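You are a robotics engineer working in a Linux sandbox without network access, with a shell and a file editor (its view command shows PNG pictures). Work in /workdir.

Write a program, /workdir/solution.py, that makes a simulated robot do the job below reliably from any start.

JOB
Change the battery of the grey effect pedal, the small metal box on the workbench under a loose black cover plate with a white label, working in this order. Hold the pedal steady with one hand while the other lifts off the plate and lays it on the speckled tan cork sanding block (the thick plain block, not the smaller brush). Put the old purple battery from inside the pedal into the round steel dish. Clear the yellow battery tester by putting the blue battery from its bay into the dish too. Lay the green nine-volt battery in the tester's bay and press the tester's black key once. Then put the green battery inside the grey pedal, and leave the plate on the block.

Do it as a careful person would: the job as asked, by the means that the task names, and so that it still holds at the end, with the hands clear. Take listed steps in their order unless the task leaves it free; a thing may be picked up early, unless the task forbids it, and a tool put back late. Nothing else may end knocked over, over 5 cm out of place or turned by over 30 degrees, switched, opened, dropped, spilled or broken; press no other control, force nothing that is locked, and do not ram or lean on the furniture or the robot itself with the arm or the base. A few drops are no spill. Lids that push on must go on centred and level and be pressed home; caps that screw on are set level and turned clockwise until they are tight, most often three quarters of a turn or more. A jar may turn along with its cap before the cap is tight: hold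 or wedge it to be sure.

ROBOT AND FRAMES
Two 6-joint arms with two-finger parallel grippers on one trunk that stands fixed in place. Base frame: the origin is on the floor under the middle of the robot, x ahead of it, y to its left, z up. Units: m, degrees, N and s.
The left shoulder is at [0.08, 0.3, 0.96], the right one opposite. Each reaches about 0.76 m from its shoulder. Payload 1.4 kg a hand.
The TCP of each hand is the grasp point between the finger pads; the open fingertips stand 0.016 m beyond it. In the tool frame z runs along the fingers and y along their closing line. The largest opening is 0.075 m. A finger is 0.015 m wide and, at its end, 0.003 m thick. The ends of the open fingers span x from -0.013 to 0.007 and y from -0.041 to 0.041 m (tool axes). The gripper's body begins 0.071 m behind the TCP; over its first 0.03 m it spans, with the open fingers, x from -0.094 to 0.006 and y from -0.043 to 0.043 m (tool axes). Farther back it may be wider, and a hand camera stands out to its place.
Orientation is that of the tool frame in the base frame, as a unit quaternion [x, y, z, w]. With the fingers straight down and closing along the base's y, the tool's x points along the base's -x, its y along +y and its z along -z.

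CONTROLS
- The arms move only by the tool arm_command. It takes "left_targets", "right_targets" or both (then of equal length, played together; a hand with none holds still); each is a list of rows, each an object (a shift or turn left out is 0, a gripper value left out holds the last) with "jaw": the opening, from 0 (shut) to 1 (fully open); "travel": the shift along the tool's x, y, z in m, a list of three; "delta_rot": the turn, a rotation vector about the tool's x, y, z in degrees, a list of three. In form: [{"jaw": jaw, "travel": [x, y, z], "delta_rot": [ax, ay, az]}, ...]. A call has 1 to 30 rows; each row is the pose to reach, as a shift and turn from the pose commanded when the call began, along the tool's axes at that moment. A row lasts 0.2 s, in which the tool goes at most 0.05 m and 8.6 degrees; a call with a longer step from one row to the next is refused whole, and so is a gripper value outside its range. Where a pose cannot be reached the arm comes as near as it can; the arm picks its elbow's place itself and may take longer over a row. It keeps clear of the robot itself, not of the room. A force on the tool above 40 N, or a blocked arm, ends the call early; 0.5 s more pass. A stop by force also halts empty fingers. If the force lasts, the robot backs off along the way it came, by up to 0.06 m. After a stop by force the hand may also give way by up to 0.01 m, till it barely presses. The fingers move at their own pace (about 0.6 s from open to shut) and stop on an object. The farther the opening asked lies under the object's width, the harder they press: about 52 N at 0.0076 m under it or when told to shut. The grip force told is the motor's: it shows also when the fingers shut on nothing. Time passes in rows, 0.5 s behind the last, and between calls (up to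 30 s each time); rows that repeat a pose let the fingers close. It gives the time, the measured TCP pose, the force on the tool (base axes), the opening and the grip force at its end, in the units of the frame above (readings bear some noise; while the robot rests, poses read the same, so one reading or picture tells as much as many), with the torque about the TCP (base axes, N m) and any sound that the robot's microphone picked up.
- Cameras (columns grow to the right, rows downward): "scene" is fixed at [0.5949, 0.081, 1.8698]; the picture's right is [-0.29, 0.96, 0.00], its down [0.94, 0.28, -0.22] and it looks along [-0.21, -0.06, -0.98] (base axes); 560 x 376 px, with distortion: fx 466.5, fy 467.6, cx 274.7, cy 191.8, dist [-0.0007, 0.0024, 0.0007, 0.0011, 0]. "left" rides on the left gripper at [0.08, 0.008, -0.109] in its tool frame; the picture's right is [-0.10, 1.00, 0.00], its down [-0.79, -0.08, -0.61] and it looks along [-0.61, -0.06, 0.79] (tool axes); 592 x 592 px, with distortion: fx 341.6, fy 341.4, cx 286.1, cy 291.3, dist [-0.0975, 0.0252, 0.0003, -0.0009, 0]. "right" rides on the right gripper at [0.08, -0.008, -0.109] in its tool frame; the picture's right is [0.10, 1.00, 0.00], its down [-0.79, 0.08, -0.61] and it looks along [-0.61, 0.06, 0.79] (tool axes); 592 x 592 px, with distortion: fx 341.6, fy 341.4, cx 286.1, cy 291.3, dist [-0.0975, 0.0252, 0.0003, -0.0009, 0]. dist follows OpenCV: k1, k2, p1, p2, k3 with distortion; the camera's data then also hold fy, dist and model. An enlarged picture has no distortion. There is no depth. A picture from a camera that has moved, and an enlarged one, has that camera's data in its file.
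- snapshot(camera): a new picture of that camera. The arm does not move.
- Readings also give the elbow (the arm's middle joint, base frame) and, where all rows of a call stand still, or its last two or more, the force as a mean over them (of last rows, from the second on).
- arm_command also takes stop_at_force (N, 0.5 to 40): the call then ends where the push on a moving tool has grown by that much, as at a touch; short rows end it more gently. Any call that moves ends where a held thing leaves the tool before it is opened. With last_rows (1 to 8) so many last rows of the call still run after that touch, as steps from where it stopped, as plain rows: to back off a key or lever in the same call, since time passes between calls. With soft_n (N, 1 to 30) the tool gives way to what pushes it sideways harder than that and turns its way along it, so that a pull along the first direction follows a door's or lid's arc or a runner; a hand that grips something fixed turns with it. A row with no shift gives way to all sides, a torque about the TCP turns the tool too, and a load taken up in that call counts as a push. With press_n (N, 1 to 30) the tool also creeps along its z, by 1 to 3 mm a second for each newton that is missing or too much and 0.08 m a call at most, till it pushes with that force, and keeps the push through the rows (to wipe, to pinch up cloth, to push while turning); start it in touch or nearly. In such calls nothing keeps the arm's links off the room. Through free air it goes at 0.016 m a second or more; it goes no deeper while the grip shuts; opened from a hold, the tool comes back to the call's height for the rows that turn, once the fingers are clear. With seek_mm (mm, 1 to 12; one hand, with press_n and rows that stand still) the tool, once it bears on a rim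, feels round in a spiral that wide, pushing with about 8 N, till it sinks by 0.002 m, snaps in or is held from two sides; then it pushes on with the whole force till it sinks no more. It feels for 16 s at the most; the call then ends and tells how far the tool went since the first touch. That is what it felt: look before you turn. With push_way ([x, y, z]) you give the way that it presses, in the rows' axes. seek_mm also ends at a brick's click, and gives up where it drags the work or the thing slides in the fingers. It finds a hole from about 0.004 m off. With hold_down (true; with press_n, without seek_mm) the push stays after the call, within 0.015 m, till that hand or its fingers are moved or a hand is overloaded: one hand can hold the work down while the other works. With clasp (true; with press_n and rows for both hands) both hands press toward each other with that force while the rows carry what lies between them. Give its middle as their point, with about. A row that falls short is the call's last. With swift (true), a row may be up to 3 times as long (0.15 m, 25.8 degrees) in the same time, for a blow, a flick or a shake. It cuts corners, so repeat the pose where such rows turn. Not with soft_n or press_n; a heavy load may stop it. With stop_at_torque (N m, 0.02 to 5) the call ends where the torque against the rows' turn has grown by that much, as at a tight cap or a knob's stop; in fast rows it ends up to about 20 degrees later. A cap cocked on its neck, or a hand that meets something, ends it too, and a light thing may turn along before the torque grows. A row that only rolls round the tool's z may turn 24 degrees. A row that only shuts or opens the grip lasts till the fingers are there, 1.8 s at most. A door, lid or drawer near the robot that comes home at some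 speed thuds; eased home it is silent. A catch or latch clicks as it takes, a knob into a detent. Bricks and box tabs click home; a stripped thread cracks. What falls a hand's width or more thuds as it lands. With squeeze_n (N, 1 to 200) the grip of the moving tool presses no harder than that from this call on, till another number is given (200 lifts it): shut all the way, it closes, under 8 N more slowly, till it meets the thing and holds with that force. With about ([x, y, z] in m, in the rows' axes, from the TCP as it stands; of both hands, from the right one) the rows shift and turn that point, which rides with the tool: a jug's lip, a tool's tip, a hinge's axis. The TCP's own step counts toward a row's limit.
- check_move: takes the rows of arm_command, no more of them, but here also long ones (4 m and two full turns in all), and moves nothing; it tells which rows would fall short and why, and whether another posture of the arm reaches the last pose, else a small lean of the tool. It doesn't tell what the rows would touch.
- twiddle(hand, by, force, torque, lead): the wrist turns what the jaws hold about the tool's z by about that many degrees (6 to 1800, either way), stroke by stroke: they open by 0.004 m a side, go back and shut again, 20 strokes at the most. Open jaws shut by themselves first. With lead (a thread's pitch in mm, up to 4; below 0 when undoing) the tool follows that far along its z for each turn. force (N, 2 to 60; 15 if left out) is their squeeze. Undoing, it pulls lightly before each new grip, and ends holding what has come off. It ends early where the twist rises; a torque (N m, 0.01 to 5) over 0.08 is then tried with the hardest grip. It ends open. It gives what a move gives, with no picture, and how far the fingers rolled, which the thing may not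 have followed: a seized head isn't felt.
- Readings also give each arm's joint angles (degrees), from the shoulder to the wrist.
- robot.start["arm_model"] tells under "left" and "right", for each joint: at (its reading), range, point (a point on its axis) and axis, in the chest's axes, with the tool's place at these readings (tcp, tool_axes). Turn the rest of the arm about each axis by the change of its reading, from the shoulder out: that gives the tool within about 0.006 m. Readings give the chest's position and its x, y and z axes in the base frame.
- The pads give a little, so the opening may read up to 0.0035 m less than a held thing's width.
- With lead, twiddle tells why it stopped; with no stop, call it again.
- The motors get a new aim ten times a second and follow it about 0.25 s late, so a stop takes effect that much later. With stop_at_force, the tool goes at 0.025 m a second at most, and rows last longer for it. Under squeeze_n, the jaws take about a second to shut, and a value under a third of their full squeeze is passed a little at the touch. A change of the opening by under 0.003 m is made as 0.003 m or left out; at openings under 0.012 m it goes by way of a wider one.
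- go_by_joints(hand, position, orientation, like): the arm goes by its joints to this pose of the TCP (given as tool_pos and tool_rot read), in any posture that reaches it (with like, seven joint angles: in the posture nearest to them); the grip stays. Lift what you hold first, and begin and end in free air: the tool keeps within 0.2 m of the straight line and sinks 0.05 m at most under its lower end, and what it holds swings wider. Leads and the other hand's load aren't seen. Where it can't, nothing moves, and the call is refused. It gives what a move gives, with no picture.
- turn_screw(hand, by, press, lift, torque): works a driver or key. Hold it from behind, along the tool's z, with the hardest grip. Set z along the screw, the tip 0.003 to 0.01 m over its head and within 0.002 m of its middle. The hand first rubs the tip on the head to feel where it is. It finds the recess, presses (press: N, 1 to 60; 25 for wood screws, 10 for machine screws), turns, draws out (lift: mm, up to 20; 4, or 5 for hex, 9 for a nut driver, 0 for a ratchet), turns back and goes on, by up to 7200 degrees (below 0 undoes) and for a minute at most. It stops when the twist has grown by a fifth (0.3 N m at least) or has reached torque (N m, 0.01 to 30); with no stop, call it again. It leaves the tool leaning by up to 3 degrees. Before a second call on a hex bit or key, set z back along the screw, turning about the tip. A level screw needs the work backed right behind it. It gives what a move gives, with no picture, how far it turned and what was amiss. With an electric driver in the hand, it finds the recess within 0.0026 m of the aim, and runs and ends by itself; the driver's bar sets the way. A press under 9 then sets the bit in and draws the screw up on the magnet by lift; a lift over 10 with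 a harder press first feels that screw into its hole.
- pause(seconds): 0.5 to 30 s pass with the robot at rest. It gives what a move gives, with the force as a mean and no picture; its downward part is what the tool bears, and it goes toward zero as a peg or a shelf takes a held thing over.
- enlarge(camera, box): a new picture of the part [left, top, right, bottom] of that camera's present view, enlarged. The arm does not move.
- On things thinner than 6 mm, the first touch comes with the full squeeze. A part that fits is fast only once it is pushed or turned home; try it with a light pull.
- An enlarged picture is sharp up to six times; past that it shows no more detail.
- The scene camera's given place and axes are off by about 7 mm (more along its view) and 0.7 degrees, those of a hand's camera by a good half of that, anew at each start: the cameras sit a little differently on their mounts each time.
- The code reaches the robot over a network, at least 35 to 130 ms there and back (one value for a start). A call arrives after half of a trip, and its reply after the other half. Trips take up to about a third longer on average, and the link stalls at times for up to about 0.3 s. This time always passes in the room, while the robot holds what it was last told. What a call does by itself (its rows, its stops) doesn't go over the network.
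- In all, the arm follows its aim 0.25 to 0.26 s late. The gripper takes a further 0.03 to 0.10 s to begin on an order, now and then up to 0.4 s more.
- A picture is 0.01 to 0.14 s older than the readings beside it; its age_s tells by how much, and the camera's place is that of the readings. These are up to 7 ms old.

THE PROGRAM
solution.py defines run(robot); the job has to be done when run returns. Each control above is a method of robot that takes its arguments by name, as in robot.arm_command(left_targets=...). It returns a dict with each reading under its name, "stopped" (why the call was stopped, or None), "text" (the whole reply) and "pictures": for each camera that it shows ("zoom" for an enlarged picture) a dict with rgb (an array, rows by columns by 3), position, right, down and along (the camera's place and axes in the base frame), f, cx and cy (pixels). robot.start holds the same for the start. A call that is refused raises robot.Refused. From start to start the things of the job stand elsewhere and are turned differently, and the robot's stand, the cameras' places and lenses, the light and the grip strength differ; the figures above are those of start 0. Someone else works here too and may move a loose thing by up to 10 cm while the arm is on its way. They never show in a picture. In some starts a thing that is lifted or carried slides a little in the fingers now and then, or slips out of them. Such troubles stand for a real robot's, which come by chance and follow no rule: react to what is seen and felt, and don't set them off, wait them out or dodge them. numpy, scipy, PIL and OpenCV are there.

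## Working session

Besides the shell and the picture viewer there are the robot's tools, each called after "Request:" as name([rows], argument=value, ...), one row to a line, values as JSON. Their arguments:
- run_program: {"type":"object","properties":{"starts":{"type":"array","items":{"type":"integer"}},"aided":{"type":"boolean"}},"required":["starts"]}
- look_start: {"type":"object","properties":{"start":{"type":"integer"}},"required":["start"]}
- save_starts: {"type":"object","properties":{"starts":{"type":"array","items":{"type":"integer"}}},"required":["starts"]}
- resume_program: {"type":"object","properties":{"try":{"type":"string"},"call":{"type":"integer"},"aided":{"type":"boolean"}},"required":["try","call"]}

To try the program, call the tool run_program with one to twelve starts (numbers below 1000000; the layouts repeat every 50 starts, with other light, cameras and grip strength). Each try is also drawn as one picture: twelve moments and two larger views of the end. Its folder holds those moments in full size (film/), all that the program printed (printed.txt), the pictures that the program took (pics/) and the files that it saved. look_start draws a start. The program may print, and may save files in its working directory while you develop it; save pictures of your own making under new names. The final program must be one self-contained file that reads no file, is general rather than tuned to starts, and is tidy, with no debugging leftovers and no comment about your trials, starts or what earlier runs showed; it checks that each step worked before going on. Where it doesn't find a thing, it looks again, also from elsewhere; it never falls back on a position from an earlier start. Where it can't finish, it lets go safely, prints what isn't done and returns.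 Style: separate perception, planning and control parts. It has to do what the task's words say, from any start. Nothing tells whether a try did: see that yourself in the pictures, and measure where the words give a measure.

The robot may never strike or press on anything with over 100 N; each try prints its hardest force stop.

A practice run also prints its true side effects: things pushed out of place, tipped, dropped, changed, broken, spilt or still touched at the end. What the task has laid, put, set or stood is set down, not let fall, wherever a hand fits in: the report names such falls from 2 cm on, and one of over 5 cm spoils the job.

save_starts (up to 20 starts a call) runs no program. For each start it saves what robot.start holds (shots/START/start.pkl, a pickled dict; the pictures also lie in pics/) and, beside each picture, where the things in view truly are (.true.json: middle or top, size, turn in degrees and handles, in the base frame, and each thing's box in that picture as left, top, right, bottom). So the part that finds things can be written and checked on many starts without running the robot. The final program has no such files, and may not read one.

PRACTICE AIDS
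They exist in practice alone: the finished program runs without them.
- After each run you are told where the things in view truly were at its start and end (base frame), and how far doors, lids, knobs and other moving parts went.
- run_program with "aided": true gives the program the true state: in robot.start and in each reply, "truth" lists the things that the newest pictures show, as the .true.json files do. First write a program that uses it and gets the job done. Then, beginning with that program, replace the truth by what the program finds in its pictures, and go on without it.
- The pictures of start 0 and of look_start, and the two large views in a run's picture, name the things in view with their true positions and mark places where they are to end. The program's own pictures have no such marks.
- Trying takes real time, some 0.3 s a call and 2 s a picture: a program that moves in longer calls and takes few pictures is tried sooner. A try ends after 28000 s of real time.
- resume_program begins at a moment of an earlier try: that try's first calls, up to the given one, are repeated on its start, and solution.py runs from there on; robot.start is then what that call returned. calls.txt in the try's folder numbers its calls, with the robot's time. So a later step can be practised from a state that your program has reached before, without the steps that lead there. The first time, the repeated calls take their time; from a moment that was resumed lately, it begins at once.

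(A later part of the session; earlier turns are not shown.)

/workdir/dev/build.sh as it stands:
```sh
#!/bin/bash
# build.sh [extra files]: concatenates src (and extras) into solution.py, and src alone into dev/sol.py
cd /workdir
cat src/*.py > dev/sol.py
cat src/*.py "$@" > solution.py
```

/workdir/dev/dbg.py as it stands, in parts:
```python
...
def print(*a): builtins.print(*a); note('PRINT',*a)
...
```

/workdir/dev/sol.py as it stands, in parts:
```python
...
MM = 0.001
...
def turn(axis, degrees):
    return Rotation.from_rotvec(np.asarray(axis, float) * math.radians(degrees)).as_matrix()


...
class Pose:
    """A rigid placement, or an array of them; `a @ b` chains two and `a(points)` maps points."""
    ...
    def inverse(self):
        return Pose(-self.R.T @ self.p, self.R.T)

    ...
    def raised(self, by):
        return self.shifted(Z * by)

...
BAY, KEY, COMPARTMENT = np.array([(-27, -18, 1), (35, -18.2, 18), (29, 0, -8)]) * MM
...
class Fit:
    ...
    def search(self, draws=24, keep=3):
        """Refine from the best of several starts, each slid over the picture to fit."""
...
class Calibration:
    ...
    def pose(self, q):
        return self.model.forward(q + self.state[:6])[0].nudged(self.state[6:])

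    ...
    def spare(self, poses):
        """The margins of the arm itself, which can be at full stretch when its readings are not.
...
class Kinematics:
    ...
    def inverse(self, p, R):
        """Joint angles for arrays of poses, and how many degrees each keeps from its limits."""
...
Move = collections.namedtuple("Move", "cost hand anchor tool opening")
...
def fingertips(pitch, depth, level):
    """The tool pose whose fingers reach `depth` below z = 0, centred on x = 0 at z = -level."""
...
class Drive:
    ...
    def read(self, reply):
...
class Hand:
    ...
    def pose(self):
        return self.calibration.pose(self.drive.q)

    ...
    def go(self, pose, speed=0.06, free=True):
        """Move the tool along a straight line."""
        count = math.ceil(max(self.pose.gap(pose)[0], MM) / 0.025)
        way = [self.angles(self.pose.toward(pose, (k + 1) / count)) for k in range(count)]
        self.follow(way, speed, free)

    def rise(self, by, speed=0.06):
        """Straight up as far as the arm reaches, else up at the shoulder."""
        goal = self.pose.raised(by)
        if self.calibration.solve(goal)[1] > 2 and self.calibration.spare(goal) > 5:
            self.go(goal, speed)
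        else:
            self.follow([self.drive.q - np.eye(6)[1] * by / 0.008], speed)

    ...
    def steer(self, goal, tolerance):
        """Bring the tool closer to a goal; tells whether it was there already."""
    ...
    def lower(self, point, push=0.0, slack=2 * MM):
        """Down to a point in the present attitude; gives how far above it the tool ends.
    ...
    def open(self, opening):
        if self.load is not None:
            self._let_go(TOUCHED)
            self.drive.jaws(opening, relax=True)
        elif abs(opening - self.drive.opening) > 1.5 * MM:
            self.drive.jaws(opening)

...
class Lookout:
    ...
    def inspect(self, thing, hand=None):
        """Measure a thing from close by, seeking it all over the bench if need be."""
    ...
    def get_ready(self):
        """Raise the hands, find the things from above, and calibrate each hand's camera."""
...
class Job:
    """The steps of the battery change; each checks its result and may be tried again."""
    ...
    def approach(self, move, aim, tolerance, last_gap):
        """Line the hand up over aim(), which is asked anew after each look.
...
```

```bash
cd /workdir && cat > dev/keys.py <<'E'
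import glob,re
rows=[]
for f in sorted(glob.glob('runs/*/trace.txt')):
    L=open(f).read().split('\n')
    ap=None
    for i,l in enumerate(L):
        if l.startswith(' approach') and 'tester' in l and l.rstrip().endswith('open 0'): ap=l
        if 'heard=' in l and 'click' in l and ap:
            m=re.search(r'(left|right) tester.*yaw (-?\d+) pitch (-?\d+)',ap)
            p=re.search(r'rows=(\d+)\s+\[([^]]*)\].*F= \[([^]]*)\]',l)
            off=re.search(r'off by \[([^]]*)\]',L[i+1])
            rows.append((m.group(1),int(m.group(2)),int(m.group(3)),[round(float(v)) for v in p.group(2).split()],p.group(1),p.group(3),off and off.group(1),l.count('click'),f.split('/')[1]))
rows.sort()
for r in rows:
    if r[0]=='right' and r[-1]>'024': print(*r)
import collections
print(collections.Counter((r[0],r[1],r[2],r[7]) for r in rows))
E
python3 dev/keys.py
```

```text
right 0 10 [452, -234, 926] 6 2.9 0.1 9.1 -0.6  0.4 -2.9 1 044_start220
right 0 10 [452, -184, 926] 6 2.9 1.  7.7 -0.8 -0.2 -2.3 1 035_start123
right 0 10 [453, -233, 926] 6 4.5 0.  8.3  2.   1.7 -1.6 1 039_start170
right 0 10 [453, -183, 926] 6 5.9 1.7 8.   1.5  0.5 -2.5 1 038_start163
right 0 10 [453, -182, 926] 5 4.4 0.4 8.3  0.9  0.3 -2.4 1 039_start173
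right 0 10 [453, -182, 926] 6 5.9 1.7 8.2  1.1  0.  -2.  1 043_start213
right 0 10 [454, -237, 925] 6 3.2 1.2 7.   1.  -0.2 -2.2 1 044_start219
right 0 10 [454, -235, 925] 6 3.  1.1 9.5  1.8  0.4 -2.6 1 030_start70
right 0 10 [454, -232, 926] 6 3.2 0.2 8.4  1.4 -0.1 -2.1 1 043_start170
right 0 10 [454, -232, 927] 6 5.4 0.4 9.4  1.6 -0.7 -1.5 1 039_start171
right 0 10 [454, -232, 928] 6 2.2 1.4 7.1  2.2  0.5 -2.5 1 035_start121
right 0 10 [454, -231, 928] 6 3.8 0.7 7.4  1.4  0.4 -2.4 1 030_start71
right 0 10 [454, -185, 926] 6 3.5 1.6 5.9  1.8 -0.5 -2.8 1 029_start63
right 0 10 [454, -182, 927] 6 2.6 1.4 7.9  1.6  0.5 -2.2 1 044_start223
right 0 10 [455, -238, 925] 6 6.2 0.7 9.2  0.7 -0.5 -2.6 1 039_start169
right 0 10 [455, -234, 926] 6 3.7 1.3 9.   2.   0.1 -2.4 1 035_start120
right 0 10 [455, -233, 926] 6 3.5 0.8 7.8  1.5  0.8 -2.1 1 035_start119
right 0 10 [455, -182, 926] 6 3.2 0.  8.   2.5  0.1 -2.  1 034_start113
right 0 10 [456, -234, 926] 6 6.2 0.9 8.2  2.1 -0.4 -2.1 1 030_start69
right 0 10 [458, -233, 928] 5 3.3 1.  8.5  2.8  0.3 -2.5 1 044_start221
right 0 15 [499, -234, 923] 6 5.5 0.8 9.1  0.7  0.7 -1.9 1 041_start210
right 0 15 [501, -234, 923] 5  3.  -0.2  8.3 -0.1  0.4 -1.4 1 035_start107
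right 0 15 [502, -286, 924] 6 6.1 1.2 7.4  1.4  1.  -2.1 1 033_start105
right 0 15 [502, -237, 923] 6 7.1 1.5 9.2 -0.1  0.8 -1.5 1 042_start179
right 0 15 [502, -236, 924] 5  5.2 -0.1  7.7 -0.2 -0.4 -2.  1 035_start118
right 0 15 [502, -235, 924] 6 3.5 0.5 7.9  0.6  1.  -2.  1 042_start184
right 0 15 [502, -234, 926] 5 4.5 0.8 8.   1.4  0.5 -2.2 1 035_start126
right 0 15 [502, -234, 927] 6 5.  2.7 8.2  0.4 -0.3 -1.8 1 039_start177
right 0 15 [502, -233, 926] 5 3.2 0.3 8.3 -0.6  0.2 -1.8 1 038_start159
right 0 15 [502, -232, 926] 5 6.3 0.3 8.3  1.3  0.4 -1.5 1 034_start109
right 0 15 [502, -227, 929] 6 3.7 0.2 8.5  0.2  0.8 -1.8 1 030_start65
right 0 15 [503, -238, 922] 6 3.4 0.5 8.4 -0.1  0.5 -2.2 1 036_start129
right 0 15 [503, -237, 923] 6  3.1 -0.8  7.  -0.1 -0.5 -1.8 1 037_start157
right 0 15 [503, -236, 924] 6 5.3 0.  8.1  0.6 -0.1 -1.9 1 030_start68
right 0 15 [503, -236, 925] 6 4.4 0.7 8.3  0.8 -0.3 -2.9 1 040_start178
right 0 15 [503, -235, 924] 6 5.6 0.4 7.4  0.7 -0.4 -2.3 1 030_start52
right 0 15 [503, -234, 924] 6 2.8 0.6 6.7  1.1  0.9 -2.4 1 041_start202
right 0 15 [503, -234, 925] 6  4.2 -0.5  7.6  1.1 -0.  -1.7 1 039_start174
right 0 15 [503, -234, 926] 6 3.5 1.2 7.   1.5  1.  -2.  1 041_start209
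right 0 15 [503, -234, 927] 6 1.3 0.6 5.8  1.   0.1 -2.4 1 033_start86
right 0 15 [503, -233, 924] 6 6.2 1.8 9.   0.6  0.5 -1.8 1 037_start152
right 0 15 [503, -233, 927] 6 3.5 1.1 9.4  1.3  0.6 -1.8 1 036_start136
right 0 15 [503, -232, 924] 6 3.7 0.5 7.4 -0.3 -0.7 -1.4 1 038_start168
right 0 15 [504, -287, 924] 6 3.4 1.9 7.5  2.2 -0.7 -1.5 1 041_start205
right 0 15 [504, -287, 924] 6 4.6 1.2 8.4  0.8  0.5 -1.7 1 037_start155
right 0 15 [504, -285, 923] 6 4.8 0.  9.5 -0.1  0.4 -2.3 1 030_start55
right 0 15 [504, -285, 923] 6 5.2 1.  9.   1.1  0.4 -1.9 1 035_start122
right 0 15 [504, -238, 924] 6 5.9 1.7 8.3  1.9 -0.7 -2.  1 036_start134
right 0 15 [504, -238, 925] 6 6.4 0.6 8.6  2.  -0.2 -2.  1 044_start228
right 0 15 [504, -237, 923] 6 -0.7 -0.7  6.9  0.6  1.2 -1.9 1 034_start107
right 0 15 [504, -237, 927] 6 3.  1.6 7.6  0.3  0.2 -2.  1 040_start186
right 0 15 [504, -236, 924] 6 3.1 1.2 6.8  0.3  0.1 -2.1 1 033_start84
right 0 15 [504, -236, 925] 6 5.8 0.7 8.6  1.5  0.6 -2.  1 042_start178
right 0 15 [504, -236, 926] 6 3.9 1.3 6.5  1.6 -0.5 -1.8 1 035_start124
right 0 15 [504, -235, 923] 5 4.3 0.4 7.1  1.5  0.2 -1.9 1 034_start110
right 0 15 [504, -235, 926] 6 5.1 2.  5.1  1.3 -0.1 -1.9 1 036_start128
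right 0 15 [504, -235, 927] 6 1.6 0.2 6.8  0.8  0.6 -2.6 1 038_start166
right 0 15 [504, -234, 924] 6 4.1 1.5 5.5  2.   0.6 -1.8 1 033_start102
right 0 15 [504, -234, 927] 6 5.2 1.6 8.4  1.   0.4 -2.  1 036_start127
right 0 15 [504, -232, 929] 6 5.6 1.7 8.2  0.4  0.3 -2.4 1 038_start165
right 0 15 [504, -231, 925] 5 5.6 0.9 7.3  1.   0.3 -1.3 1 037_start128
right 0 15 [505, -285, 923] 5 3.5 0.1 6.9  1.5  0.3 -1.9 1 039_start172
right 0 15 [505, -237, 923] 6 2.8 0.2 7.5  2.2  0.3 -2.  1 029_start57
right 0 15 [505, -236, 923] 6 5.7 0.1 8.1  1.2 -0.3 -2.2 1 041_start207
right 0 15 [505, -236, 926] 6 4.8 0.9 6.4  1.7  0.2 -1.5 1 043_start174
right 0 15 [505, -236, 927] 6 3.9 1.1 8.2  1.7  1.2 -2.  1 035_start116
right 0 15 [505, -236, 927] 6 5.6 1.1 7.5  1.4 -0.2 -2.2 1 044_start227
right 0 15 [505, -235, 923] 6 5.5 0.  7.6  2.6 -0.7 -1.5 1 029_start60
right 0 15 [505, -235, 926] 6 4.6 0.3 6.4  2.8  0.7 -2.1 1 044_start226
right 0 15 [505, -235, 927] 6 2.9 1.  7.1  0.5  0.5 -2.3 1 037_start127
right 0 15 [505, -233, 929] 6 5.8 0.5 8.6  2.2 -0.  -1.5 1 043_start215
right 0 15 [505, -233, 930] 6 4.3 0.5 8.1  1.6  0.2 -2.5 1 034_start115
right 0 15 [506, -285, 924] 6 4.9 2.1 7.1  2.2  0.1 -1.5 1 044_start222
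right 0 15 [506, -239, 922] 6 -0.5  0.1  6.1  1.2  0.5 -1.6 1 040_start179
right 0 15 [506, -236, 924] 5 4.5 0.9 8.6  2.6  1.1 -1.3 1 040_start184
right 0 15 [506, -235, 926] 6 2.4 2.1 7.6  2.6  1.3 -1.7 1 039_start176
right 0 15 [506, -234, 923] 6  3.1 -0.2  6.7  2.6  0.5 -1.6 1 038_start160
right 0 15 [506, -233, 927] 6 5.4 1.1 9.2  3.4  0.3 -1.9 1 030_start66
right 0 15 [507, -236, 923] 6 4.8 0.5 7.3  2.3  1.4 -2.3 1 044_start229
right 0 15 [507, -233, 924] 6 5.1 0.3 6.7  2.9  1.3 -1.5 1 043_start218
right 0 15 [507, -233, 927] 6 6.1 0.6 8.4  2.7  1.  -1.2 1 043_start216
right 0 15 [513, -232, 926] 5 5.4 0.5 8.8 -0.2 -0.1 -2.4 1 029_start59
right 0 15 [527, -283, 931] 5  5.1 -0.2  7.2  3.1  0.1 -1.2 1 025_start39
right 0 20 [546, -237, 927] 6 3.6 1.8 6.5 -0.8 -0.  -2.  1 025_start35
right 0 20 [550, -235, 927] 5 4.3 0.8 6.4  0.2  0.4 -1.9 1 040_start185
right 0 20 [551, -238, 926] 6 3.7 0.  8.  -1.6 -0.3 -1.8 1 038_start158
right 0 20 [552, -280, 929] 5 -0.6  0.3  6.6 -1.2  0.6 -2.1 1 037_start154
right 0 20 [552, -235, 926] 6 5.4 0.2 5.6  0.8  0.7 -1.2 1 034_start114
right 0 20 [553, -285, 933] 6 5.6 0.5 7.8  1.1 -0.1 -2.1 1 028_start39
right 0 20 [553, -282, 930] 5  3.6 -0.3  7.5 -0.2 -0.  -1.8 1 028_start4
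right 0 20 [553, -279, 929] 5  5.2 -0.6  9.   1.   0.3 -2.  1 025_start4
right 0 20 [553, -237, 927] 5 5.3 2.2 7.5 -1.2  0.4 -2.2 1 028_start35
right 0 20 [553, -236, 927] 5 5.1 0.8 7.2  1.2 -0.2 -1.7 1 041_start208
right 0 20 [553, -235, 927] 6 6.4 1.2 8.7 -0.9  0.1 -1.6 1 034_start85
right 0 20 [553, -234, 927] 6 2.8 1.1 6.6  1.7  0.7 -1.1 1 033_start85
right 0 20 [553, -234, 928] 6 4.4 0.4 5.3 -0.1 -0.5 -1.  1 040_start182
right 0 20 [553, -231, 928] 6 6.6 0.3 6.8 -0.3  0.1 -1.3 1 025_start32
right 0 20 [554, -285, 930] 6 5.4 0.3 7.8  1.4  0.2 -1.8 1 041_start204
right 0 20 [554, -285, 933] 6 -4.5 -0.6  3.6  0.5 -0.2 -2.4 1 030_start39
right 0 20 [554, -280, 930] 6 3.8 1.7 5.5  1.2  0.3 -1.7 1 033_start104
right 0 20 [554, -238, 926] 6 5.6 1.3 5.6  1.4 -0.7 -0.9 1 029_start64
right 0 20 [554, -238, 928] 7 5.7 1.6 5.5  1.5  0.8 -1.4 1 042_start182
right 0 20 [554, -236, 926] 6 5.6 1.5 4.2  0.9  0.1 -1.3 1 043_start214
right 0 20 [554, -236, 927] 6 4.3 1.1 5.3  1.4 -0.  -1.2 1 034_start108
right 0 20 [554, -234, 927] 6 7.3 0.  5.5  0.8 -0.2 -2.1 1 036_start135
right 0 20 [555, -286, 933] 6 5.3 0.8 8.9  0.3 -0.3 -1.9 1 034_start89
right 0 20 [555, -285, 934] 5 4.4 1.2 6.7  1.1 -0.4 -2.  1 041_start189
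right 0 20 [555, -234, 927] 5 5.1 1.  6.   2.5  0.9 -1.  1 029_start58
right 0 20 [556, -285, 930] 6 5.1 1.2 7.2  1.5 -0.  -1.8 1 030_start54
right 0 20 [556, -285, 933] 6 5.7 0.4 7.6  0.  -0.2 -1.9 1 038_start139
right 0 20 [556, -236, 926] 6 6.4 2.  6.4  1.3  0.6 -1.  1 038_start164
right 0 20 [556, -235, 928] 6 6.7 0.5 3.8  2.6  0.8 -0.9 1 036_start132
right 0 20 [556, -234, 928] 6 5.4 1.2 4.9  1.3  0.6 -1.4 1 037_start132
right 0 20 [556, -233, 928] 5  6.3 -0.1  8.8  1.5 -0.  -1.2 1 043_start132
right 0 20 [557, -234, 928] 6 7.  1.1 6.5  1.6  0.9 -1.3 1 039_start132
right 0 25 [554, -184, 924] 5 7.2 0.5 4.2  2.4 -0.  -1.6 1 028_start50
right 0 25 [555, -189, 918] 6 6.2 0.9 3.4  2.6  1.3 -1.3 1 041_start201
right 0 25 [555, -189, 918] 6 9.4 3.3 6.4  0.5  1.6 -1.3 1 033_start101
right 0 25 [555, -186, 923] 6 4.8 2.1 6.   3.   1.6 -1.3 1 037_start150
right 0 25 [556, -190, 918] 5 5.7 1.9 5.1  2.4  0.1 -0.7 1 043_start151
right 0 25 [556, -187, 923] 6 4.  1.7 6.8  3.2  1.1 -2.  1 041_start200
right 0 25 [558, -187, 923] 5 6.3 2.5 6.8  6.8  0.7 -1.5 1 033_start100
right 0 25 [559, -191, 924] 6 7.6 2.1 7.4  5.2  1.6 -1.5 1 039_start150
right 15 15 [503, -188, 924] 6 4.  2.5 7.5 -0.9  0.  -1.1 1 034_start112
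right 15 15 [503, -187, 924] 6 6.  2.1 5.2  0.1  0.9 -1.  1 025_start12
right 15 15 [504, -182, 928] 6 6.1 1.4 9.3  0.3  0.2 -1.2 1 030_start67
right 15 15 [505, -187, 923] 6 5.4 1.6 5.2 -0.3  0.3 -1.1 1 043_start212
right 15 15 [505, -185, 923] 6 5.8 1.9 4.2  0.9  0.5 -0.2 1 028_start12
right 15 15 [505, -182, 928] 6 3.  1.9 6.2  1.2  0.5 -0.6 1 043_start217
right 15 15 [506, -188, 923] 6 4.2 1.9 6.4 -0.4  0.4 -1.4 1 038_start162
right 15 15 [506, -182, 928] 5 3.6 0.7 6.3  0.5  0.1 -1.1 1 038_start167
right 15 15 [506, -181, 927] 6 -1.1 -0.3  6.5  0.9  1.5 -1.9 1 035_start117
right 15 15 [508, -187, 924] 6 5.  1.  4.7  1.6  0.8 -0.4 1 030_start62
right 15 20 [549, -185, 927] 6 4.2 1.5 7.1 -1.8 -0.3 -1.8 1 044_start225
right 15 20 [551, -182, 928] 6 4.9 3.  6.8 -1.1  0.1 -1.1 1 042_start180
right 15 20 [552, -190, 927] 6 4.2 0.9 6.4  0.5  0.6 -0.6 1 039_start175
right 15 20 [552, -186, 929] 5 2.1 0.6 5.6 -0.1 -0.5 -2.6 1 040_start187
right 15 20 [552, -183, 930] 6 4.  0.6 9.1 -1.7 -0.2 -1.8 1 034_start106
right 15 20 [553, -185, 928] 6 5.8 0.9 5.4 -0.4  0.4 -0.8 1 040_start188
right 15 20 [553, -184, 928] 5 7.7 1.3 6.5  1.6  0.1 -2.7 1 036_start133
right 15 20 [553, -184, 932] 6 5.3 1.5 4.   0.8 -0.4 -1.8 1 037_start156
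right 15 20 [553, -183, 929] 6 4.3 1.  6.1  1.2  0.3 -1.  1 036_start137
right 15 20 [553, -178, 933] 6 5.5 1.1 8.3 -0.5  0.3 -1.9 1 042_start181
right 15 20 [553, -177, 930] 6 5.4 0.6 5.7 -0.   0.  -1.1 1 029_start53
right 15 20 [554, -187, 928] 5 5.7 1.5 5.7  0.4  0.7 -1.2 1 036_start138
right 15 20 [554, -185, 931] 6 5.7 0.8 8.6  0.  -0.1 -0.9 1 041_start206
right 15 20 [554, -185, 932] 6 6.3 2.6 8.6  0.7 -0.2 -3.  1 028_start31
right 15 20 [554, -184, 930] 6 5.8 1.8 6.7  0.2 -0.4 -1.  1 039_start153
right 15 20 [554, -184, 931] 6 5.4 2.3 6.8  0.6  1.  -1.3 1 028_start56
right 15 20 [554, -182, 929] 6 6.  2.6 5.7  0.2  0.2 -0.9 1 040_start180
right 15 20 [554, -182, 930] 6 5.  1.3 8.3 -0.4 -0.  -1.4 1 042_start203
right 15 20 [554, -181, 928] 6 5.8 0.6 4.   0.7  0.8 -1.3 2 042_start183
right 15 20 [555, -189, 925] 5 4.8 0.8 7.6  0.9  0.1 -1.1 1 034_start111
right 15 20 [555, -188, 928] 6 5.3 1.1 4.7  2.   1.5 -1.8 2 025_start33
right 15 20 [555, -186, 926] 6 5.9 2.5 4.7  2.   0.2 -0.5 1 029_start61
right 15 20 [555, -186, 929] 6 6.9 2.1 6.6  1.   0.5 -0.7 3 025_start37
right 15 20 [555, -185, 926] 5 3.4 0.6 4.1  2.4  0.9 -1.9 1 038_start161
right 15 20 [555, -183, 928] 6 6.6 2.5 5.   1.1  1.2 -0.7 1 033_start88
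right 15 20 [555, -182, 932] 6 2.7 0.8 8.  -1.2 -0.6 -3.1 1 025_start31
right 15 20 [555, -182, 933] 5 4.6 1.  5.6  0.  -1.  -1.4 1 040_start181
right 15 20 [556, -185, 926] 6 5.  1.9 5.1  2.3  1.3 -0.6 1 043_start211
right 15 20 [556, -184, 929] 6 4.9 2.  5.2  2.6  0.9 -0.  1 036_start130
right 15 20 [556, -183, 928] 6 8.2 2.2 5.9  2.2  0.9 -0.7 1 035_start125
right 15 20 [556, -183, 929] 6 7.7 3.2 5.7  2.1  0.2 -1.6 1 033_start87
right 15 20 [556, -183, 930] 6 7.  2.5 8.   1.3  0.6 -0.3 1 028_start53
right 15 20 [556, -182, 929] 6 5.9 2.3 6.7  1.3  1.1 -1.2 1 037_start137
right 15 20 [556, -182, 930] 6 6.5 1.7 4.9  0.8  0.4 -2.9 1 033_start103
right 15 20 [558, -183, 934] 7 4.8 1.4 3.5  2.8  0.5 -1.1 1 036_start131
right 15 20 [559, -180, 930] 5 -1.4  0.1  0.7 None 4 044_start230
right 15 25 [552, -192, 918] 6 4.7 0.8 4.7 -0.5 -0.7 -3.3 1 028_start51
right 15 25 [553, -192, 918] 5 5.9 0.9 5.  -0.8  0.3 -2.3 1 029_start51
Counter({('right', 0, 15, 1): 81, ('right', 0, 20, 1): 44, ('right', 15, 20, 1): 35, ('right', 0, 10, 1): 25, ('right', 15, 15, 1): 11, ('right', 0, 25, 1): 10, ('right', 15, 20, 2): 2, ('right', 15, 25, 1): 2, ('right', 15, 20, 3): 1, ('right', 15, 20, 4): 1})
```

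```bash
cd /workdir && grep -n "def touches" -A28 src/42_grasps.py; cat src/40_arm_model.py; sed -n '/#178 /,/#189 /p' runs/044_start230/trace.txt | cut -c1-200; ls runs/044_start230 | head -20; grep -n "" runs/044_start230/calls.txt | sed -n 180,190p | cut -c1-300
```

```text
324:    def touches(self, hands, thing, point):
325-        """Moves, best first, that set the shut fingertips on a point of a thing."""
326-        yaws, pitches = np.mgrid[-60:61:15, 5:60:5].reshape(2, -1)
327-        tools = Pose.stack([Pose(point, turn(Z, yaw)) @ fingertips(pitch, 0.0, -MM)
328-                            for yaw, pitch in zip(yaws, pitches)])
329-        costs, tools = (pitches / 30) ** 2 + (yaws / 150) ** 2, thing.pose.inverse() @ tools
330-        return heapq.merge(*(self.ranked(hand, thing, costs, tools, 0.02,
331-                                         self.scene.standing(thing), lambda _: (0.0,))
332-                             for hand in hands), key=cost_of)
333-
334-    def drag(self, hands, thing):
335-        """A touch on a battery that no hand can take, and a way to draw it along; or None.
336-
337-        It is to end where it is easy to take, or at least nearer by and with more room.
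338-        """
339-        others, options = self.scene.standing(thing), []
340-        for angle, length in itertools.product(range(0, 360, 30), (12, 24, 40)):
341-            way = turn(Z, angle)[:, 0] * length * MM
342-            gaps = [clearance(thing.shape.balls, thing.pose.shifted(way * share + Z * 2 * MM),
343-                              others, floor=False) for share in np.linspace(0, 1, 5)]
344-            if min(gaps) > min(gaps[0], 0) - 0.5 * MM:
345-                moved = thing.at(thing.pose.shifted(way))
346-                picks = [next(self.picks(hand, moved, *grasps(moved, few=True)), None)
347-                         for hand in hands]
348-                options.append((min(30, *map(cost_of, picks)) + 50 * (way[0] - gaps[-1]), way))
349-        top = np.r_[thing.pose.p[:2], self.scene.support(thing.pose.p)]
350-        for _, way in sorted(options, key=lambda option: option[0]):
351-            for move in itertools.islice(self.touches(hands, thing, top), 12):
352-                end = (thing.pose @ move.tool).shifted(way)
# ======================================================================================
# Planning: the arm's geometry
# ======================================================================================

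class Kinematics:
    """A turret, three pitch joints in one plane, a wrist that swings out of it, and a roll."""

    def __init__(self, model, chest):
        self.joints = [k for k, axis in enumerate(model["axis"]) if np.linalg.norm(axis) > 0.5]
        self.at = np.array(model["at"])[self.joints]
        self.limits = np.array(model["range"])[self.joints]
        self.points = chest(np.array(model["point"])[self.joints])
        self.axes = unit(np.array(model["axis"])[self.joints] @ chest.R.T)
        self.tool = chest @ Pose(model["tcp"],
                                 Rotation.from_matrix(np.array(model["tool_axes"]).T).as_matrix())
        wrist = self.points[5] + self.axes[5] * (self.axes[5] @ (self.points[4] - self.points[5]))
        self.wrist_in_tool = self.tool.local(wrist)
        outward = np.cross(self.axes[1], Z)
        shoulder, elbow, knuckle, centre = (
            complex((p - self.points[0]) @ outward, p[2]) for p in (*self.points[1:4], wrist))
        self.shoulder, self.links = shoulder, np.array([elbow - shoulder, knuckle - elbow])
        self.last_link = centre - knuckle
        self.signs = np.array([np.sign(self.axes[0, 2]), 1, 1, 1,
                               np.sign(np.cross(self.axes[4], self.tool.R[:, 2]) @ self.axes[1]),
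                               np.sign(self.axes[5] @ self.tool.R[:, 2])])
        self.pitch_at = np.angle(complex(self.tool.R[:, 2] @ outward, self.tool.R[2, 2]))
        self.zero = self._angles(self.tool.p[None], self.tool.R[None])[0][0]

    def forward(self, q):
        """The tool's pose, and a point on each joint's axis with that axis."""
        moved, points, axes = Pose(), [], []
        for point, axis, angle in zip(self.points, self.axes, q - self.at):
            points.append(moved(point))
            axes.append(moved.R @ axis)
            R = turn(axis, angle)
            moved = moved @ Pose(point - R @ point, R)
        return moved @ self.tool, np.array(points), np.array(axes)

    def slopes(self, q):
        """The tool's pose, and its twist for a degree of each joint."""
        tool, points, axes = self.forward(q)
        return tool, np.radians(np.vstack([np.cross(axes, tool.p - points).T, axes.T]))

    def spine(self, q):
        """Points along the middle of the arm from the elbow to the wrist, and of the hand."""
        tool, points, _ = self.forward(q)
        wrist = tool(self.wrist_in_tool)
        arm = np.vstack([np.linspace(points[2], points[3], 12), np.linspace(points[3], wrist, 4)])
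        return arm, np.linspace(wrist, tool([-0.015, 0, -0.06]), 6)

    def jostling(self, q, obstacles):
        """The cost of coming near the other arm, which the robot would not allow."""
        others = [thing.spine for thing in obstacles if thing.spine]
        if not others:
            return 0.0
        arm, hand = self.spine(q)
        gap = min(min(cdist(np.vstack([arm, hand]), other_arm).min(), cdist(arm, other_hand).min())
                  for other_arm, other_hand in others)
        return (max(0.0, 0.17 - gap) / 0.015) ** 2 if gap > 0.138 else np.inf

    def _angles(self, p, R):
        wrist = p + R @ self.wrist_in_tool
        flat = (wrist - self.points[0]) * [1, 1, 0]
        outward = unit(flat)
        normal, along = np.cross(Z, outward), R[:, :, 2]
        pitch = np.arctan2(along[:, 2], (along * outward).sum(1))
        span = (np.linalg.norm(flat, axis=1) + 1j * wrist[:, 2] - self.shoulder
                - self.last_link * np.exp(1j * (pitch - self.pitch_at)))
        a, b = np.abs(self.links)
        cosine = (np.abs(span) ** 2 + a * a - b * b) / (2 * a * np.abs(span))
        upper = a * np.exp(1j * (np.angle(span) + np.arccos(np.clip(cosine, -1, 1))))
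        first, second = -np.angle(upper), -np.angle(span - upper)
        hinge = np.cross(along, normal)
        roll = np.arctan2((hinge * R[:, :, 1]).sum(1), -(hinge * R[:, :, 0]).sum(1))
        angles = np.stack([np.arctan2(outward[:, 1], outward[:, 0]), first, second - first,
                           -pitch - second, np.arcsin((along * normal).sum(1)), roll], 1)
        return np.degrees(angles), np.abs(cosine) - 1

    def inverse(self, p, R):
        """Joint angles for arrays of poses, and how many degrees each keeps from its limits."""
        angles, excess = self._angles(p, R)
        middle = self.limits.mean(1)
        q = middle + wrap(self.at + self.signs * (angles - self.zero) - middle)
        margin = np.minimum(q - self.limits[:, 0], self.limits[:, 1] - q).min(1)
        return q, np.minimum(margin, -excess * 600)


  look #178 right 0.5s/m23 corr [ 0.   0.  -0.1 -0.1  0.  -0.1] ped 0.91/75 e[-14.3   6.7  -0. ]-0 | tes 0.80/196 e[-14.    5.6   0. ]-1 | gre 1.00/25 e[-13.2   5.4   0.5]0
  steer miss [-0.4  4.7 -0.8  0.1] angle 0.5
   #179 t=315 right rows=2  [ 548.1 -183.6  933.3] w=0.0 g=45 F= [-6.3 -0.5 -1.1]
   #180 t=316 right rows=2  [ 559.1 -181.2  936.8] w=0.0 g=44 F= [-7.  -0.5 -1.3]
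   #181 t=317 right rows=2  [ 558.9 -182.1  936.8] w=0.0 g=44 F= [1.  0.2 1.5]
   #182 t=318 right rows=2  [ 556.1 -182.3  935.7] w=0.0 g=45 F= [-14.   -2.8  -4.5]
   #183 t=319 right rows=2  [ 556.1 -181.8  936.3] w=0.0 g=45 F= [-1.9 -0.3  0.1]
  look #184 right 0.5s/m23 corr [-0.1 -0.4 -0.1 -0.1  0.  -0. ] ped 0.92/61 e[-14.3   6.7  -0. ]-0 | tes 0.81/206 e[-14.    5.7   0. ]-1 | gre 1.00/25 e[-13.2   5.6   0.5]0
  steer miss [ 0.4 -3.6  2.8  0. ] angle 0.3
   #185 t=321 right rows=2  [ 553.3 -182.1  935.9] w=0.0 g=45 F= [-5.5 -1.6 -0.6]
  look #186 right 0.6s/m22 corr [-0.1  0.2  0.1 -0.   0.  -0. ] ped 0.91/67 e[-14.3   6.6  -0. ]-0 | tes 0.80/197 e[-13.9   5.6   0. ]-1 | gre 1.00/25 e[-13.2   5.6   0.6]0
  steer miss [-0.3 -0.7  3.  -0. ] angle 0.6
   #187 t=323 right rows=5  [ 558.7 -180.1  929.6] w=0.0 g=1 F= [-1.4  0.1  0.7] stopped=stopped in row 4 (right hand): the force on the tool passed its limit at 40 N (the readings are from after the 
PRINT Trying again: the right arm stopped (stopped in row 4 (right hand): the force on the tool passed its limit at 40 N (the readings are from after the stop); the commanded pose is now the measured 
   #188 t=324 right rows=2  [ 557.1 -180.6  937.3] w=0.0 g=0 F= [-4.8 -1.6 -2.5] stops so far=1, the hardest at 40 N
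   #189 t=328 right rows=21  [ 285.7 -348.2 1067.6] w=0.0 g=0 F= [1.7 0.8 3.1] stops so far=1, the hardest at 40 N
calls.txt
film
film.png
looks.pkl
pics
printed.txt
solution.py
trace.txt
v005_scene.jpg
v008_left.jpg
v012_right.jpg
v015_left.jpg
v018_right.jpg
v021_right.jpg
v023_right.jpg
v027_left.jpg
v029_left.jpg
v031_left.jpg
v033_left.jpg
v039_left.jpg
180:180 316.1 s arm_command
181:181 317.0 s arm_command
182:182 318.0 s arm_command
183:183 319.0 s arm_command
184:184 319.1 s snapshot
185:185 320.6 s arm_command
186:186 320.7 s snapshot
187:187 322.6 s arm_command
188:188 323.5 s arm_command
189:189 328.3 s arm_command
190:190 332.8 s arm_command
```

```bash
cd /workdir && cat src/41_goals.py | head -80; grep -n "KEY" src/*.py; grep -n "def fingertips" -A12 src/*.py; grep -n "def ranked" -A40 src/42_grasps.py; grep -n "def spare" -A8 src/*.py
```

```text
# ======================================================================================
# Planning: where things are to go
# ======================================================================================

class Goal:
    """Where a thing may be set down, in the frame of an anchor, and whether it is there.

    It may be let go tilted (degrees) or a little high (mm), at a cost; the fingers then open by
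    one of `spares` (mm). `flat` asks for a thing that lies on its broad face.
    """

    tilts, drops, spares, tolerance, flat = (-16, -8, 8, 16), (0, 3, 6), (4, 10), 1.0 * MM, False

    def __init__(self, scene, anchor):
        self.scene, self.anchor, self._spots = scene, anchor, None

    def forget(self):
        self._spots = None

    def spots(self, thing):
        """Costs and poses of the thing at the moment of letting go."""
        if self._spots is None:
            costs, spots = [], []
            leans = [(0, 0), *itertools.product(self.tilts, (0, 1))]
            for (cost, rest), (tilt, axis) in itertools.product(self.rests(thing), leans):
                spot = rest @ Pose(R=turn(upright(thing.at(rest))[0].R[:, axis], tilt))
                sunk = lowest(thing.shape.balls, rest) - lowest(thing.shape.balls, spot)
                costs += [cost + (tilt / 12) ** 2 + drop / 6 for drop in self.drops]
                spots += [spot.raised(sunk + drop * MM) for drop in self.drops]
            self._spots = np.array(costs), Pose.stack(spots)
        return self._spots

    @staticmethod
    def lying(thing, x, y, floor, yaw):
        """The thing with the same face up as now, and its length turned by `yaw`."""
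        axes, half = upright(thing)
        length = axes.R[np.argmax(np.abs(axes.R[:, :2]) @ half[:2]), :2]
        yaw -= math.degrees(math.atan2(length[1], length[0]))
        return Pose((x, y, floor + half[2]), turn(Z, yaw)) @ axes.inverse()

    def crowding(self, thing, rest, room):
        """A cost that grows as the thing comes within `room` of others."""
        gap = clearance(thing.shape.balls, self.anchor.pose @ rest,
                        self.scene.standing(thing, self.anchor), room, floor=False)
        return 2 * (1 - gap / room) ** 2 if gap > 2 * MM else np.inf

    def offset(self, thing):
        if self.anchor.pose is None:
            return np.full(3, np.inf)
        return self.anchor.pose.local(thing.pose.p)


class OnBlock(Goal):
    tilts, drops, tolerance = (-5, 5), (0,), 2.0 * MM

    def rests(self, thing):
        for yaw, x, y in itertools.product(range(0, 360, 30), (0, -10, 10), (0, -3, 3)):
            rest = self.lying(thing, x * MM, y * MM, self.anchor.shape.extent[2], yaw)
            cost = (yaw % 180 > 0) * 2.5 + abs(x) / 12 + abs(y) / 8
            cost += self.crowding(thing, rest, 0.01)
            if cost < np.inf:
                yield cost, rest

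    def met(self, thing):
        return (np.abs(self.offset(thing) - Z * 0.0165) < [0.03, 0.018, 0.006]).all()


class InDish(Goal):
    drops, tolerance = (0,), 3 * MM

    def rests(self, thing):
        places = [(0, 0)] + [26 * MM * turn(Z, angle)[:2, 0] for angle in range(0, 360, 45)]
        for (x, y), yaw in itertools.product(places, range(0, 360, 30)):
            rest = self.lying(thing, x, y, DishShape.BOTTOM * MM, yaw)
            far = np.linalg.norm(rest(thing.shape.balls[:, :3])[:, :2], axis=1).max()
            cost = (max(0, 1 - (DishShape.FLOOR * MM - far) / 0.012) + 1.5 * (x == y == 0)
                    + self.crowding(thing, rest, 0.015))
            if cost < np.inf:
                yield cost, rest

src/20_shapes.py:63:BAY, KEY, COMPARTMENT = np.array([(-27, -18, 1), (35, -18.2, 18), (29, 0, -8)]) * MM
src/70_job.py:233:        move = next(self.planner.touches(self.crew.hands, tester, tester.pose(KEY)), None)
src/42_grasps.py:12:def fingertips(pitch, depth, level):
src/42_grasps.py-13-    """The tool pose whose fingers reach `depth` below z = 0, centred on x = 0 at z = -level."""
src/42_grasps.py-14-    R = lean(0, pitch)
src/42_grasps.py-15-    outline = np.array([(6.5, 0, -40), (6.5, 0, 16), (-5, 0, 16), (-49, 0, -32)]) * MM @ R.T
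src/42_grasps.py-16-    height = -depth - outline[:, 2].min()
src/42_grasps.py-17-    above = outline[:, 2] + height + level
src/42_grasps.py-18-    crossings = [(x * above[k + 1] - outline[k + 1, 0] * above[k]) / (above[k + 1] - above[k])
src/42_grasps.py-19-                 for k, x in enumerate(outline[:3, 0]) if above[k] * above[k + 1] < 0]
src/42_grasps.py-20-    return Pose((-np.mean(crossings), 0, height), R)
src/42_grasps.py-21-
src/42_grasps.py-22-
src/42_grasps.py-23-def grasps(thing, skews=(0,), few=False):
src/42_grasps.py-24-    """Ways to take a box from above: their costs, and the tool's poses in the box's frame.
105:    def ranked(self, hand, anchor, costs, tools, lift, obstacles, widths, limit=np.inf):
106-        """Moves in the order of their cost, which grows as the gaps beside the hand narrow.
107-
108-        `tools` are in the anchor's frame; `widths(tool)` gives the openings to choose from.
109-        """
110-        placed = anchor.pose @ tools
111-        costs, ready = costs + self.strain(hand, placed, lift) + self.wariness(placed), []
112-        for k in np.argsort(costs)[:400]:
113-            while ready and ready[0][0] <= costs[k]:
114-                yield heapq.heappop(ready)[2]
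115-            if costs[k] >= limit:
116-                break
117-            options = [(np.inf, 0)]
118-            for opening in widths(tools[k]):
119-                balls = hand_balls(opening, hand.sign)
120-                gap = clearance(balls, placed[k].raised(3 * MM), obstacles, 7 * MM) / MM
121-                if gap > 0.7 and clearance(balls, placed[k], obstacles, MM) > -0.2 * MM:
122-                    options.append((costs[k] + (7 - gap) ** 2 / 12, opening))
123-            cost, opening = min(options)
124-            if cost < limit and any(thing.spine for thing in obstacles):
125-                way = Pose.stack([placed[k].raised(z) for z in (0, lift + 0.02)])
126-                postures = hand.calibration.solve(way)[0]
127-                cost += max(hand.drive.model.jostling(q, obstacles) for q in postures)
128-            if cost < limit:
129-                heapq.heappush(ready, (cost, k, Move(cost, hand, anchor, tools[k], opening)))
130-        for _, _, move in sorted(ready):
131-            yield move
132-
133-    def skews(self, thing):
134-        """The angles by which a battery has room to turn as the fingers shut on it."""
135-        others = self.scene.standing(thing)
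136-
137-        def has_room(angle):
138-            turned = Pose(thing.pose.p, turn(Z, angle) @ thing.pose.R).raised(3 * MM)
139-            return clearance(thing.shape.balls, turned, others, floor=False) > 1.5 * MM
140-
141-        return [0, *filter(has_room, (-20, -10, 10, 20))] if thing.shape.colour else [0]
142-
143-    def picks(self, hand, thing, costs, grips, screens=(), limit=np.inf):
144-        others = [t for t in self.scene.standing() if t.name != thing.name]
145-
src/34_scene.py:279:    def spare(self, poses):
src/34_scene.py-280-        """The margins of the arm itself, which can be at full stretch when its readings are not.
src/34_scene.py-281-
src/34_scene.py-282-        All beliefs share a level shift from the base frame; the readings, on average, do not.
src/34_scene.py-283-        """
src/34_scene.py-284-        shift = np.mean(self.map_shifts or [np.zeros(3)], 0) * [1, 1, 0]
src/34_scene.py-285-        margin = self.model.inverse(poses.p.reshape(-1, 3) - shift, poses.R.reshape(-1, 3, 3))[1]
src/34_scene.py-286-        return margin.reshape(poses.p.shape[:-1])
src/34_scene.py-287-
```

```bash
cd /workdir && cat src/64_lookout.py; sed -n '/def tester_shape/,/^def /p' src/20_shapes.py
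```

```text
# ======================================================================================
# Control: both hands, and getting the cameras to where they see
# ======================================================================================

class Crew:
    """The two hands, which keep out of each other's way."""

    def __init__(self, robot, planner):
        self.planner, self.holder = planner, None
        self.left, self.right = self.hands = Hand(robot, "left"), Hand(robot, "right")

    def free(self):
        return [hand for hand in self.hands if hand is not self.holder]

    def idle(self):
        return [hand for hand in self.free() if hand.load is None]

    def carrier(self):
        return next((hand for hand in self.hands if hand.load is not None), None)

    def fixed(self):
        """The hand that stays where it is, as an obstacle."""
        return [self.holder.obstacle()] if self.holder else []

    def screens(self, hand):
        return [other.obstacle() for other in self.hands if other is not hand]

    def travel(self, hand, q):
        """Over everything to a place above `q`, once the other hand is out of the way."""
        self.park(*(other for other in self.idle() if other is not hand))
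        self._travel(hand, q)

    def _travel(self, hand, q):
        route = self.planner.route(hand, q, self.screens(hand))
        hand.follow(route, 0.15 if hand.load is None else 0.11)

    def park(self, *hands):
        for hand in hands:
            rest = Pose((0.27, 0.34 * hand.sign, 1.06), lean(0, 15))
            if hand.pose.gap(rest)[0] > 0.04:
                self._travel(hand, hand.angles(rest))

    def withdraw(self, hand):
        """Straight up till the fingers and their load are over the things around them."""
        height = self.planner.headroom(hand.pose, hand.tip_balls())
        if height > 0:
            hand.rise(height + 2 * MM)


class Lookout:
    """Takes pictures and keeps the scene and the hands' calibrations up to date."""

    SWEEP = [(0.44, 0.12), (0.44, -0.12), (0.56, 0.2), (0.56, -0.2), (0.42, 0.32), (0.42, -0.32),
             (0.54, 0.02), (0.54, -0.02), (0.64, 0.3), (0.64, -0.3), (0.62, 0.08), (0.62, -0.08)]

    def __init__(self, robot, scene, planner, crew):
        self.robot, self.scene, self.planner, self.crew = robot, scene, planner, crew
        self.gains, self.last = None, None

    def look(self, hand, *wanted):
        """One picture from a hand: it places the hand, its load and the things in view.

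        Gives the things that it shows; those `wanted` or missing are sought all over it.
        Where all seem out of place at once, it is more likely the hand that is.
        """
        scene, screens = self.scene, self.crew.screens(hand) + [hand.load] * (hand.load is not None)
        fallen = [(thing, thing.pose) for thing in wanted if thing.outlines]
        for jolted in (False, True):
            view = hand.view()
            scene.fade_lookalikes(view)
            if hand.load is not None:
                hand.check_grip(view, scene.standing())
            camera_spread = hand.calibration.expect(hand.drive.q, view.pose, jolted)
            fit, seen, missing = scene.track(view, camera_spread, screens)
            if fit or len(missing) < 2:
                break
        camera, found = fit.camera if fit else view.pose, []
        for thing in scene.things:
            if thing in missing:
                thing.doubt, thing.trust = thing.doubt + ROUGH, min(thing.trust, 0.62)
            quality = fit.quality(thing) if thing in seen else 0.0
            unsure = not quality or max(quality, thing.trust) < 0.86
            if thing in missing or thing in wanted and unsure:
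                least = min(0.85, max(thing.trust, 0.62 * (thing not in wanted)) + 0.05)
                found.append(scene.find(thing, view, camera, screens, max(least, quality + 0.05)))
        if any(found):
            fit, seen, _ = scene.track(view, camera_spread, screens)
        if fit:
            hand.calibration.learn(hand.drive.q, fit)
            self.last = view, fit.camera
            for thing, before in fallen:
                if thing.outlines.judge(view, fit.camera, before, scene.standing(thing) + screens,
                                        fit.quality(thing) if thing in seen else 0.0):
                    seen.append(thing)
        if hand.load is not None:
            hand.load.pose = hand.pose @ hand.grip.inverse()
        return seen

    def survey(self):
        """A picture from the fixed camera, with the idle hands out of it; gives what it shows."""
        scene = self.scene
        self.crew.park(*self.crew.idle())
        view = View(self.robot.snapshot(camera="scene")["pictures"]["scene"],
                    1.0 if self.gains is None else self.gains)
        for hand in self.crew.hands:
            hand.hide_in(view)
        if self.gains is None:
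            self.gains = view.balance()
        scene.fade_lookalikes(view)
        fit, seen, _ = scene.track(view, spread(3 * MM, 0.2), close=False)
        camera = fit.camera if fit else view.pose
        seen = seen + [thing for thing in scene.exposed() if thing not in seen
                       and scene.find(thing, view, camera, least=0.68 * thing.measured)]
        if scene.clutter is None:
            scene.note_clutter(view, camera)
        if len(self.crew.idle()) == 2:
            self.planner.places = scene.bare_places(view, camera)
        return seen

    def look_at(self, point, thing, distance, swing=0.0, hand=None):
        """Look at a point with the given hand or the nearer one; tells if the thing is seen.

        Where no arm gets that close, it looks from farther off.
        """
        carrier = self.crew.carrier()
        viewers = sorted([carrier] if carrier else self.crew.free(),
                         key=lambda h: (h is not hand, -h.sign * point[1]))
        for farther, viewer in itertools.product((0, 0.04, 0.08, 0.13), viewers):
            q = self.planner.viewpoint(viewer, point, distance + farther, swing, self.crew.fixed())
            if q is not None:
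                self.crew.travel(viewer, q)
                return thing in self.look(viewer, thing)
        return False

    def inspect(self, thing, hand=None):
        """Measure a thing from close by, seeking it all over the bench if need be."""
        for point, distance, swing in self._leads(thing):
            thing.trust, thing.outlines = 0.0, None
            if self.look_at(point, thing, distance, swing, hand):
                if (np.linalg.norm(thing.pose.p - point) < 0.04 and distance < 0.15
                        or self.look_at(thing.pose.p, thing, 0.105, 0.0, hand)):
                    if thing in self.scene.batteries:
                        self._study(thing, hand)
                    return
        raise Stuck(f"the {thing.name} cannot be found")

    def _study(self, battery, hand):
        """Tell a battery's ends apart. One that fell is first looked at from two more sides.

        That is no use in the dish, which mirrors its colour.
        """
        if battery.fell and not InDish(self.scene, self.scene.dish).met(battery):
            battery.outlines = Outlines(battery)
            battery.outlines.judge(*self.last, battery.pose, self.scene.standing(battery))
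            for swing in (55, -55):
                self.look_at(battery.pose.p, battery, 0.105, swing, hand)
        self.scene.read_print(battery, *self.last)

    def _leads(self, thing):
        """Points to look at, each with a distance and a swing of the hand."""
        if thing.pose is not None:
            yield thing.pose.p, 0.105, 0
            thing.doubt = thing.doubt + ROUGH
        self.survey()
        for distance, swing in ((0.105, 0), (0.13, 50), (0.09, -50)):
            if thing.pose is not None:
                yield thing.pose.p, distance, swing
        for swing, (x, y) in itertools.product((0, 45), self.SWEEP):
            yield np.array([x, y, BENCH]), 0.16, swing

    def get_ready(self):
        """Raise the hands, find the things from above, and calibrate each hand's camera."""
        crew = self.crew
        for hand in crew.hands:
            if hand.pose.p[2] < 0.98:
                hand.go(Pose((0.28, 0.3 * hand.sign, 1.0), lean(0, 4)), 0.12)
        self.survey()
        for hand in crew.hands:
            for x, y in ((0.46, 0.1), (0.5, 0.24), (0.46, 0.34)):
                backdrop = np.array([x, y * hand.sign, BENCH])
                crew.travel(hand, self.planner.viewpoint(hand, backdrop, 0.16))
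                if hand.calibrate_mount():
                    break
            self.look(hand)


def tester_shape():
    shape = Shape(360).rectangle((-48.5, 1.5), (8.6, 30.6), 13.6, "light", -1)
    shape.rectangle((-51.8, 4.8), (6.1, 33), 13.4, "yellow", 1, corner=2)
    shape.circle(35, -18.2, 17, 7.8, "yellow", 1)
    shape.outline((-59.6, 60.1), (-40.3, 39.7), (-11, 13), 2.5, "yellow", -1)
    # Along the bay and the key the case is lower than its overall box.
    shape.rows = [r for r in shape.rows if r[12] < 0 or r[1] > 0 or r[2] < 0]
    shape.patch("yellow", 1, around(58, 38), within((-56, 6), (-36, 34)))
    shape.patch("yellow", -0.5, within((-50, 3), (7, 32)))
    shape.patch("yellow", -0.7, around(72, 52), around(63, 43))
    shape.box((-60, 60), (-40, 40), (-13, 1)).box((-60, 60), (-1, 40), (1, 13))
    shape.box((1, 60), (-35, -1), (1, 13)).box((27, 43), (-26, -10), (13, 18))
    return shape.box((-60, 18), (-40, -35), (1, 9)).box((-60, -55), (-35, -1), (1, 9)).done()


def block_shape():
```

```bash
cd /workdir && cat > dev/keytest.py <<'E'
def main(spy):
    job=Job(spy); job.lookout.get_ready(); tester=job.scene.tester
    job.lookout.inspect(tester); hand=job.crew.right
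    for yaw,pitch,speed,push in ((15,20,.025,12),(0,20,.025,12),(15,30,.025,12),(15,20,.012,12),(15,20,.025,18),(15,30,.025,18)):
        tool=tester.pose.inverse()@Pose(tester.pose(KEY),turn(Z,yaw))@fingertips(pitch,0.0,-MM)
        move=Move(0,hand,tester,tool,0.0); hand.open(0.0); res=[]
        try:
            job.approach(move,lambda:tester.pose@move.tool,1.2*MM,9*MM)
            for k in range(8):
                goal=tester.pose@move.tool
                if k:
                    for _ in range(3):
                        if hand.steer(goal.raised(9*MM),1.2*MM): break
                hand.drive.sounds.clear()
                try: hand.go(Pose(goal.p-Z*push*MM,hand.pose.R),speed,free=False); s=''
                except Blocked: s='!'; hand.open(0.01); hand.open(0.0)
                off=(hand.pose.p-goal.p)*1e3
                n=sum(x.count('click') for x in hand.drive.sounds); hand.drive.sounds.clear()
                hand.rise(0.02); m=sum(x.count('click') for x in hand.drive.sounds)
                res.append(f"{n}{'+%d'%m if m else ''}{s}({off[0]:.0f},{off[2]:.1f})")
                hand.lower(goal.raised(9*MM).p,slack=np.inf)
        except Mishap as e: res.append(str(e.args[0])[:40])
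        print(yaw,pitch,speed,push,'spare %.0f'%hand.calibration.spare(hand.pose),*res)
        hand.rise(0.04)
E
dev/build.sh dev/dbg.py dev/keytest.py; grep -n "Move = \|class Move" -A3 src/*.py
```

```text
src/42_grasps.py:7:Move = collections.namedtuple("Move", "cost hand anchor tool opening")
src/42_grasps.py-8-Move.__doc__ = "A tool pose in the frame of the thing `anchor`, and the opening to go with it."
src/42_grasps.py-9-
src/42_grasps.py-10-
```

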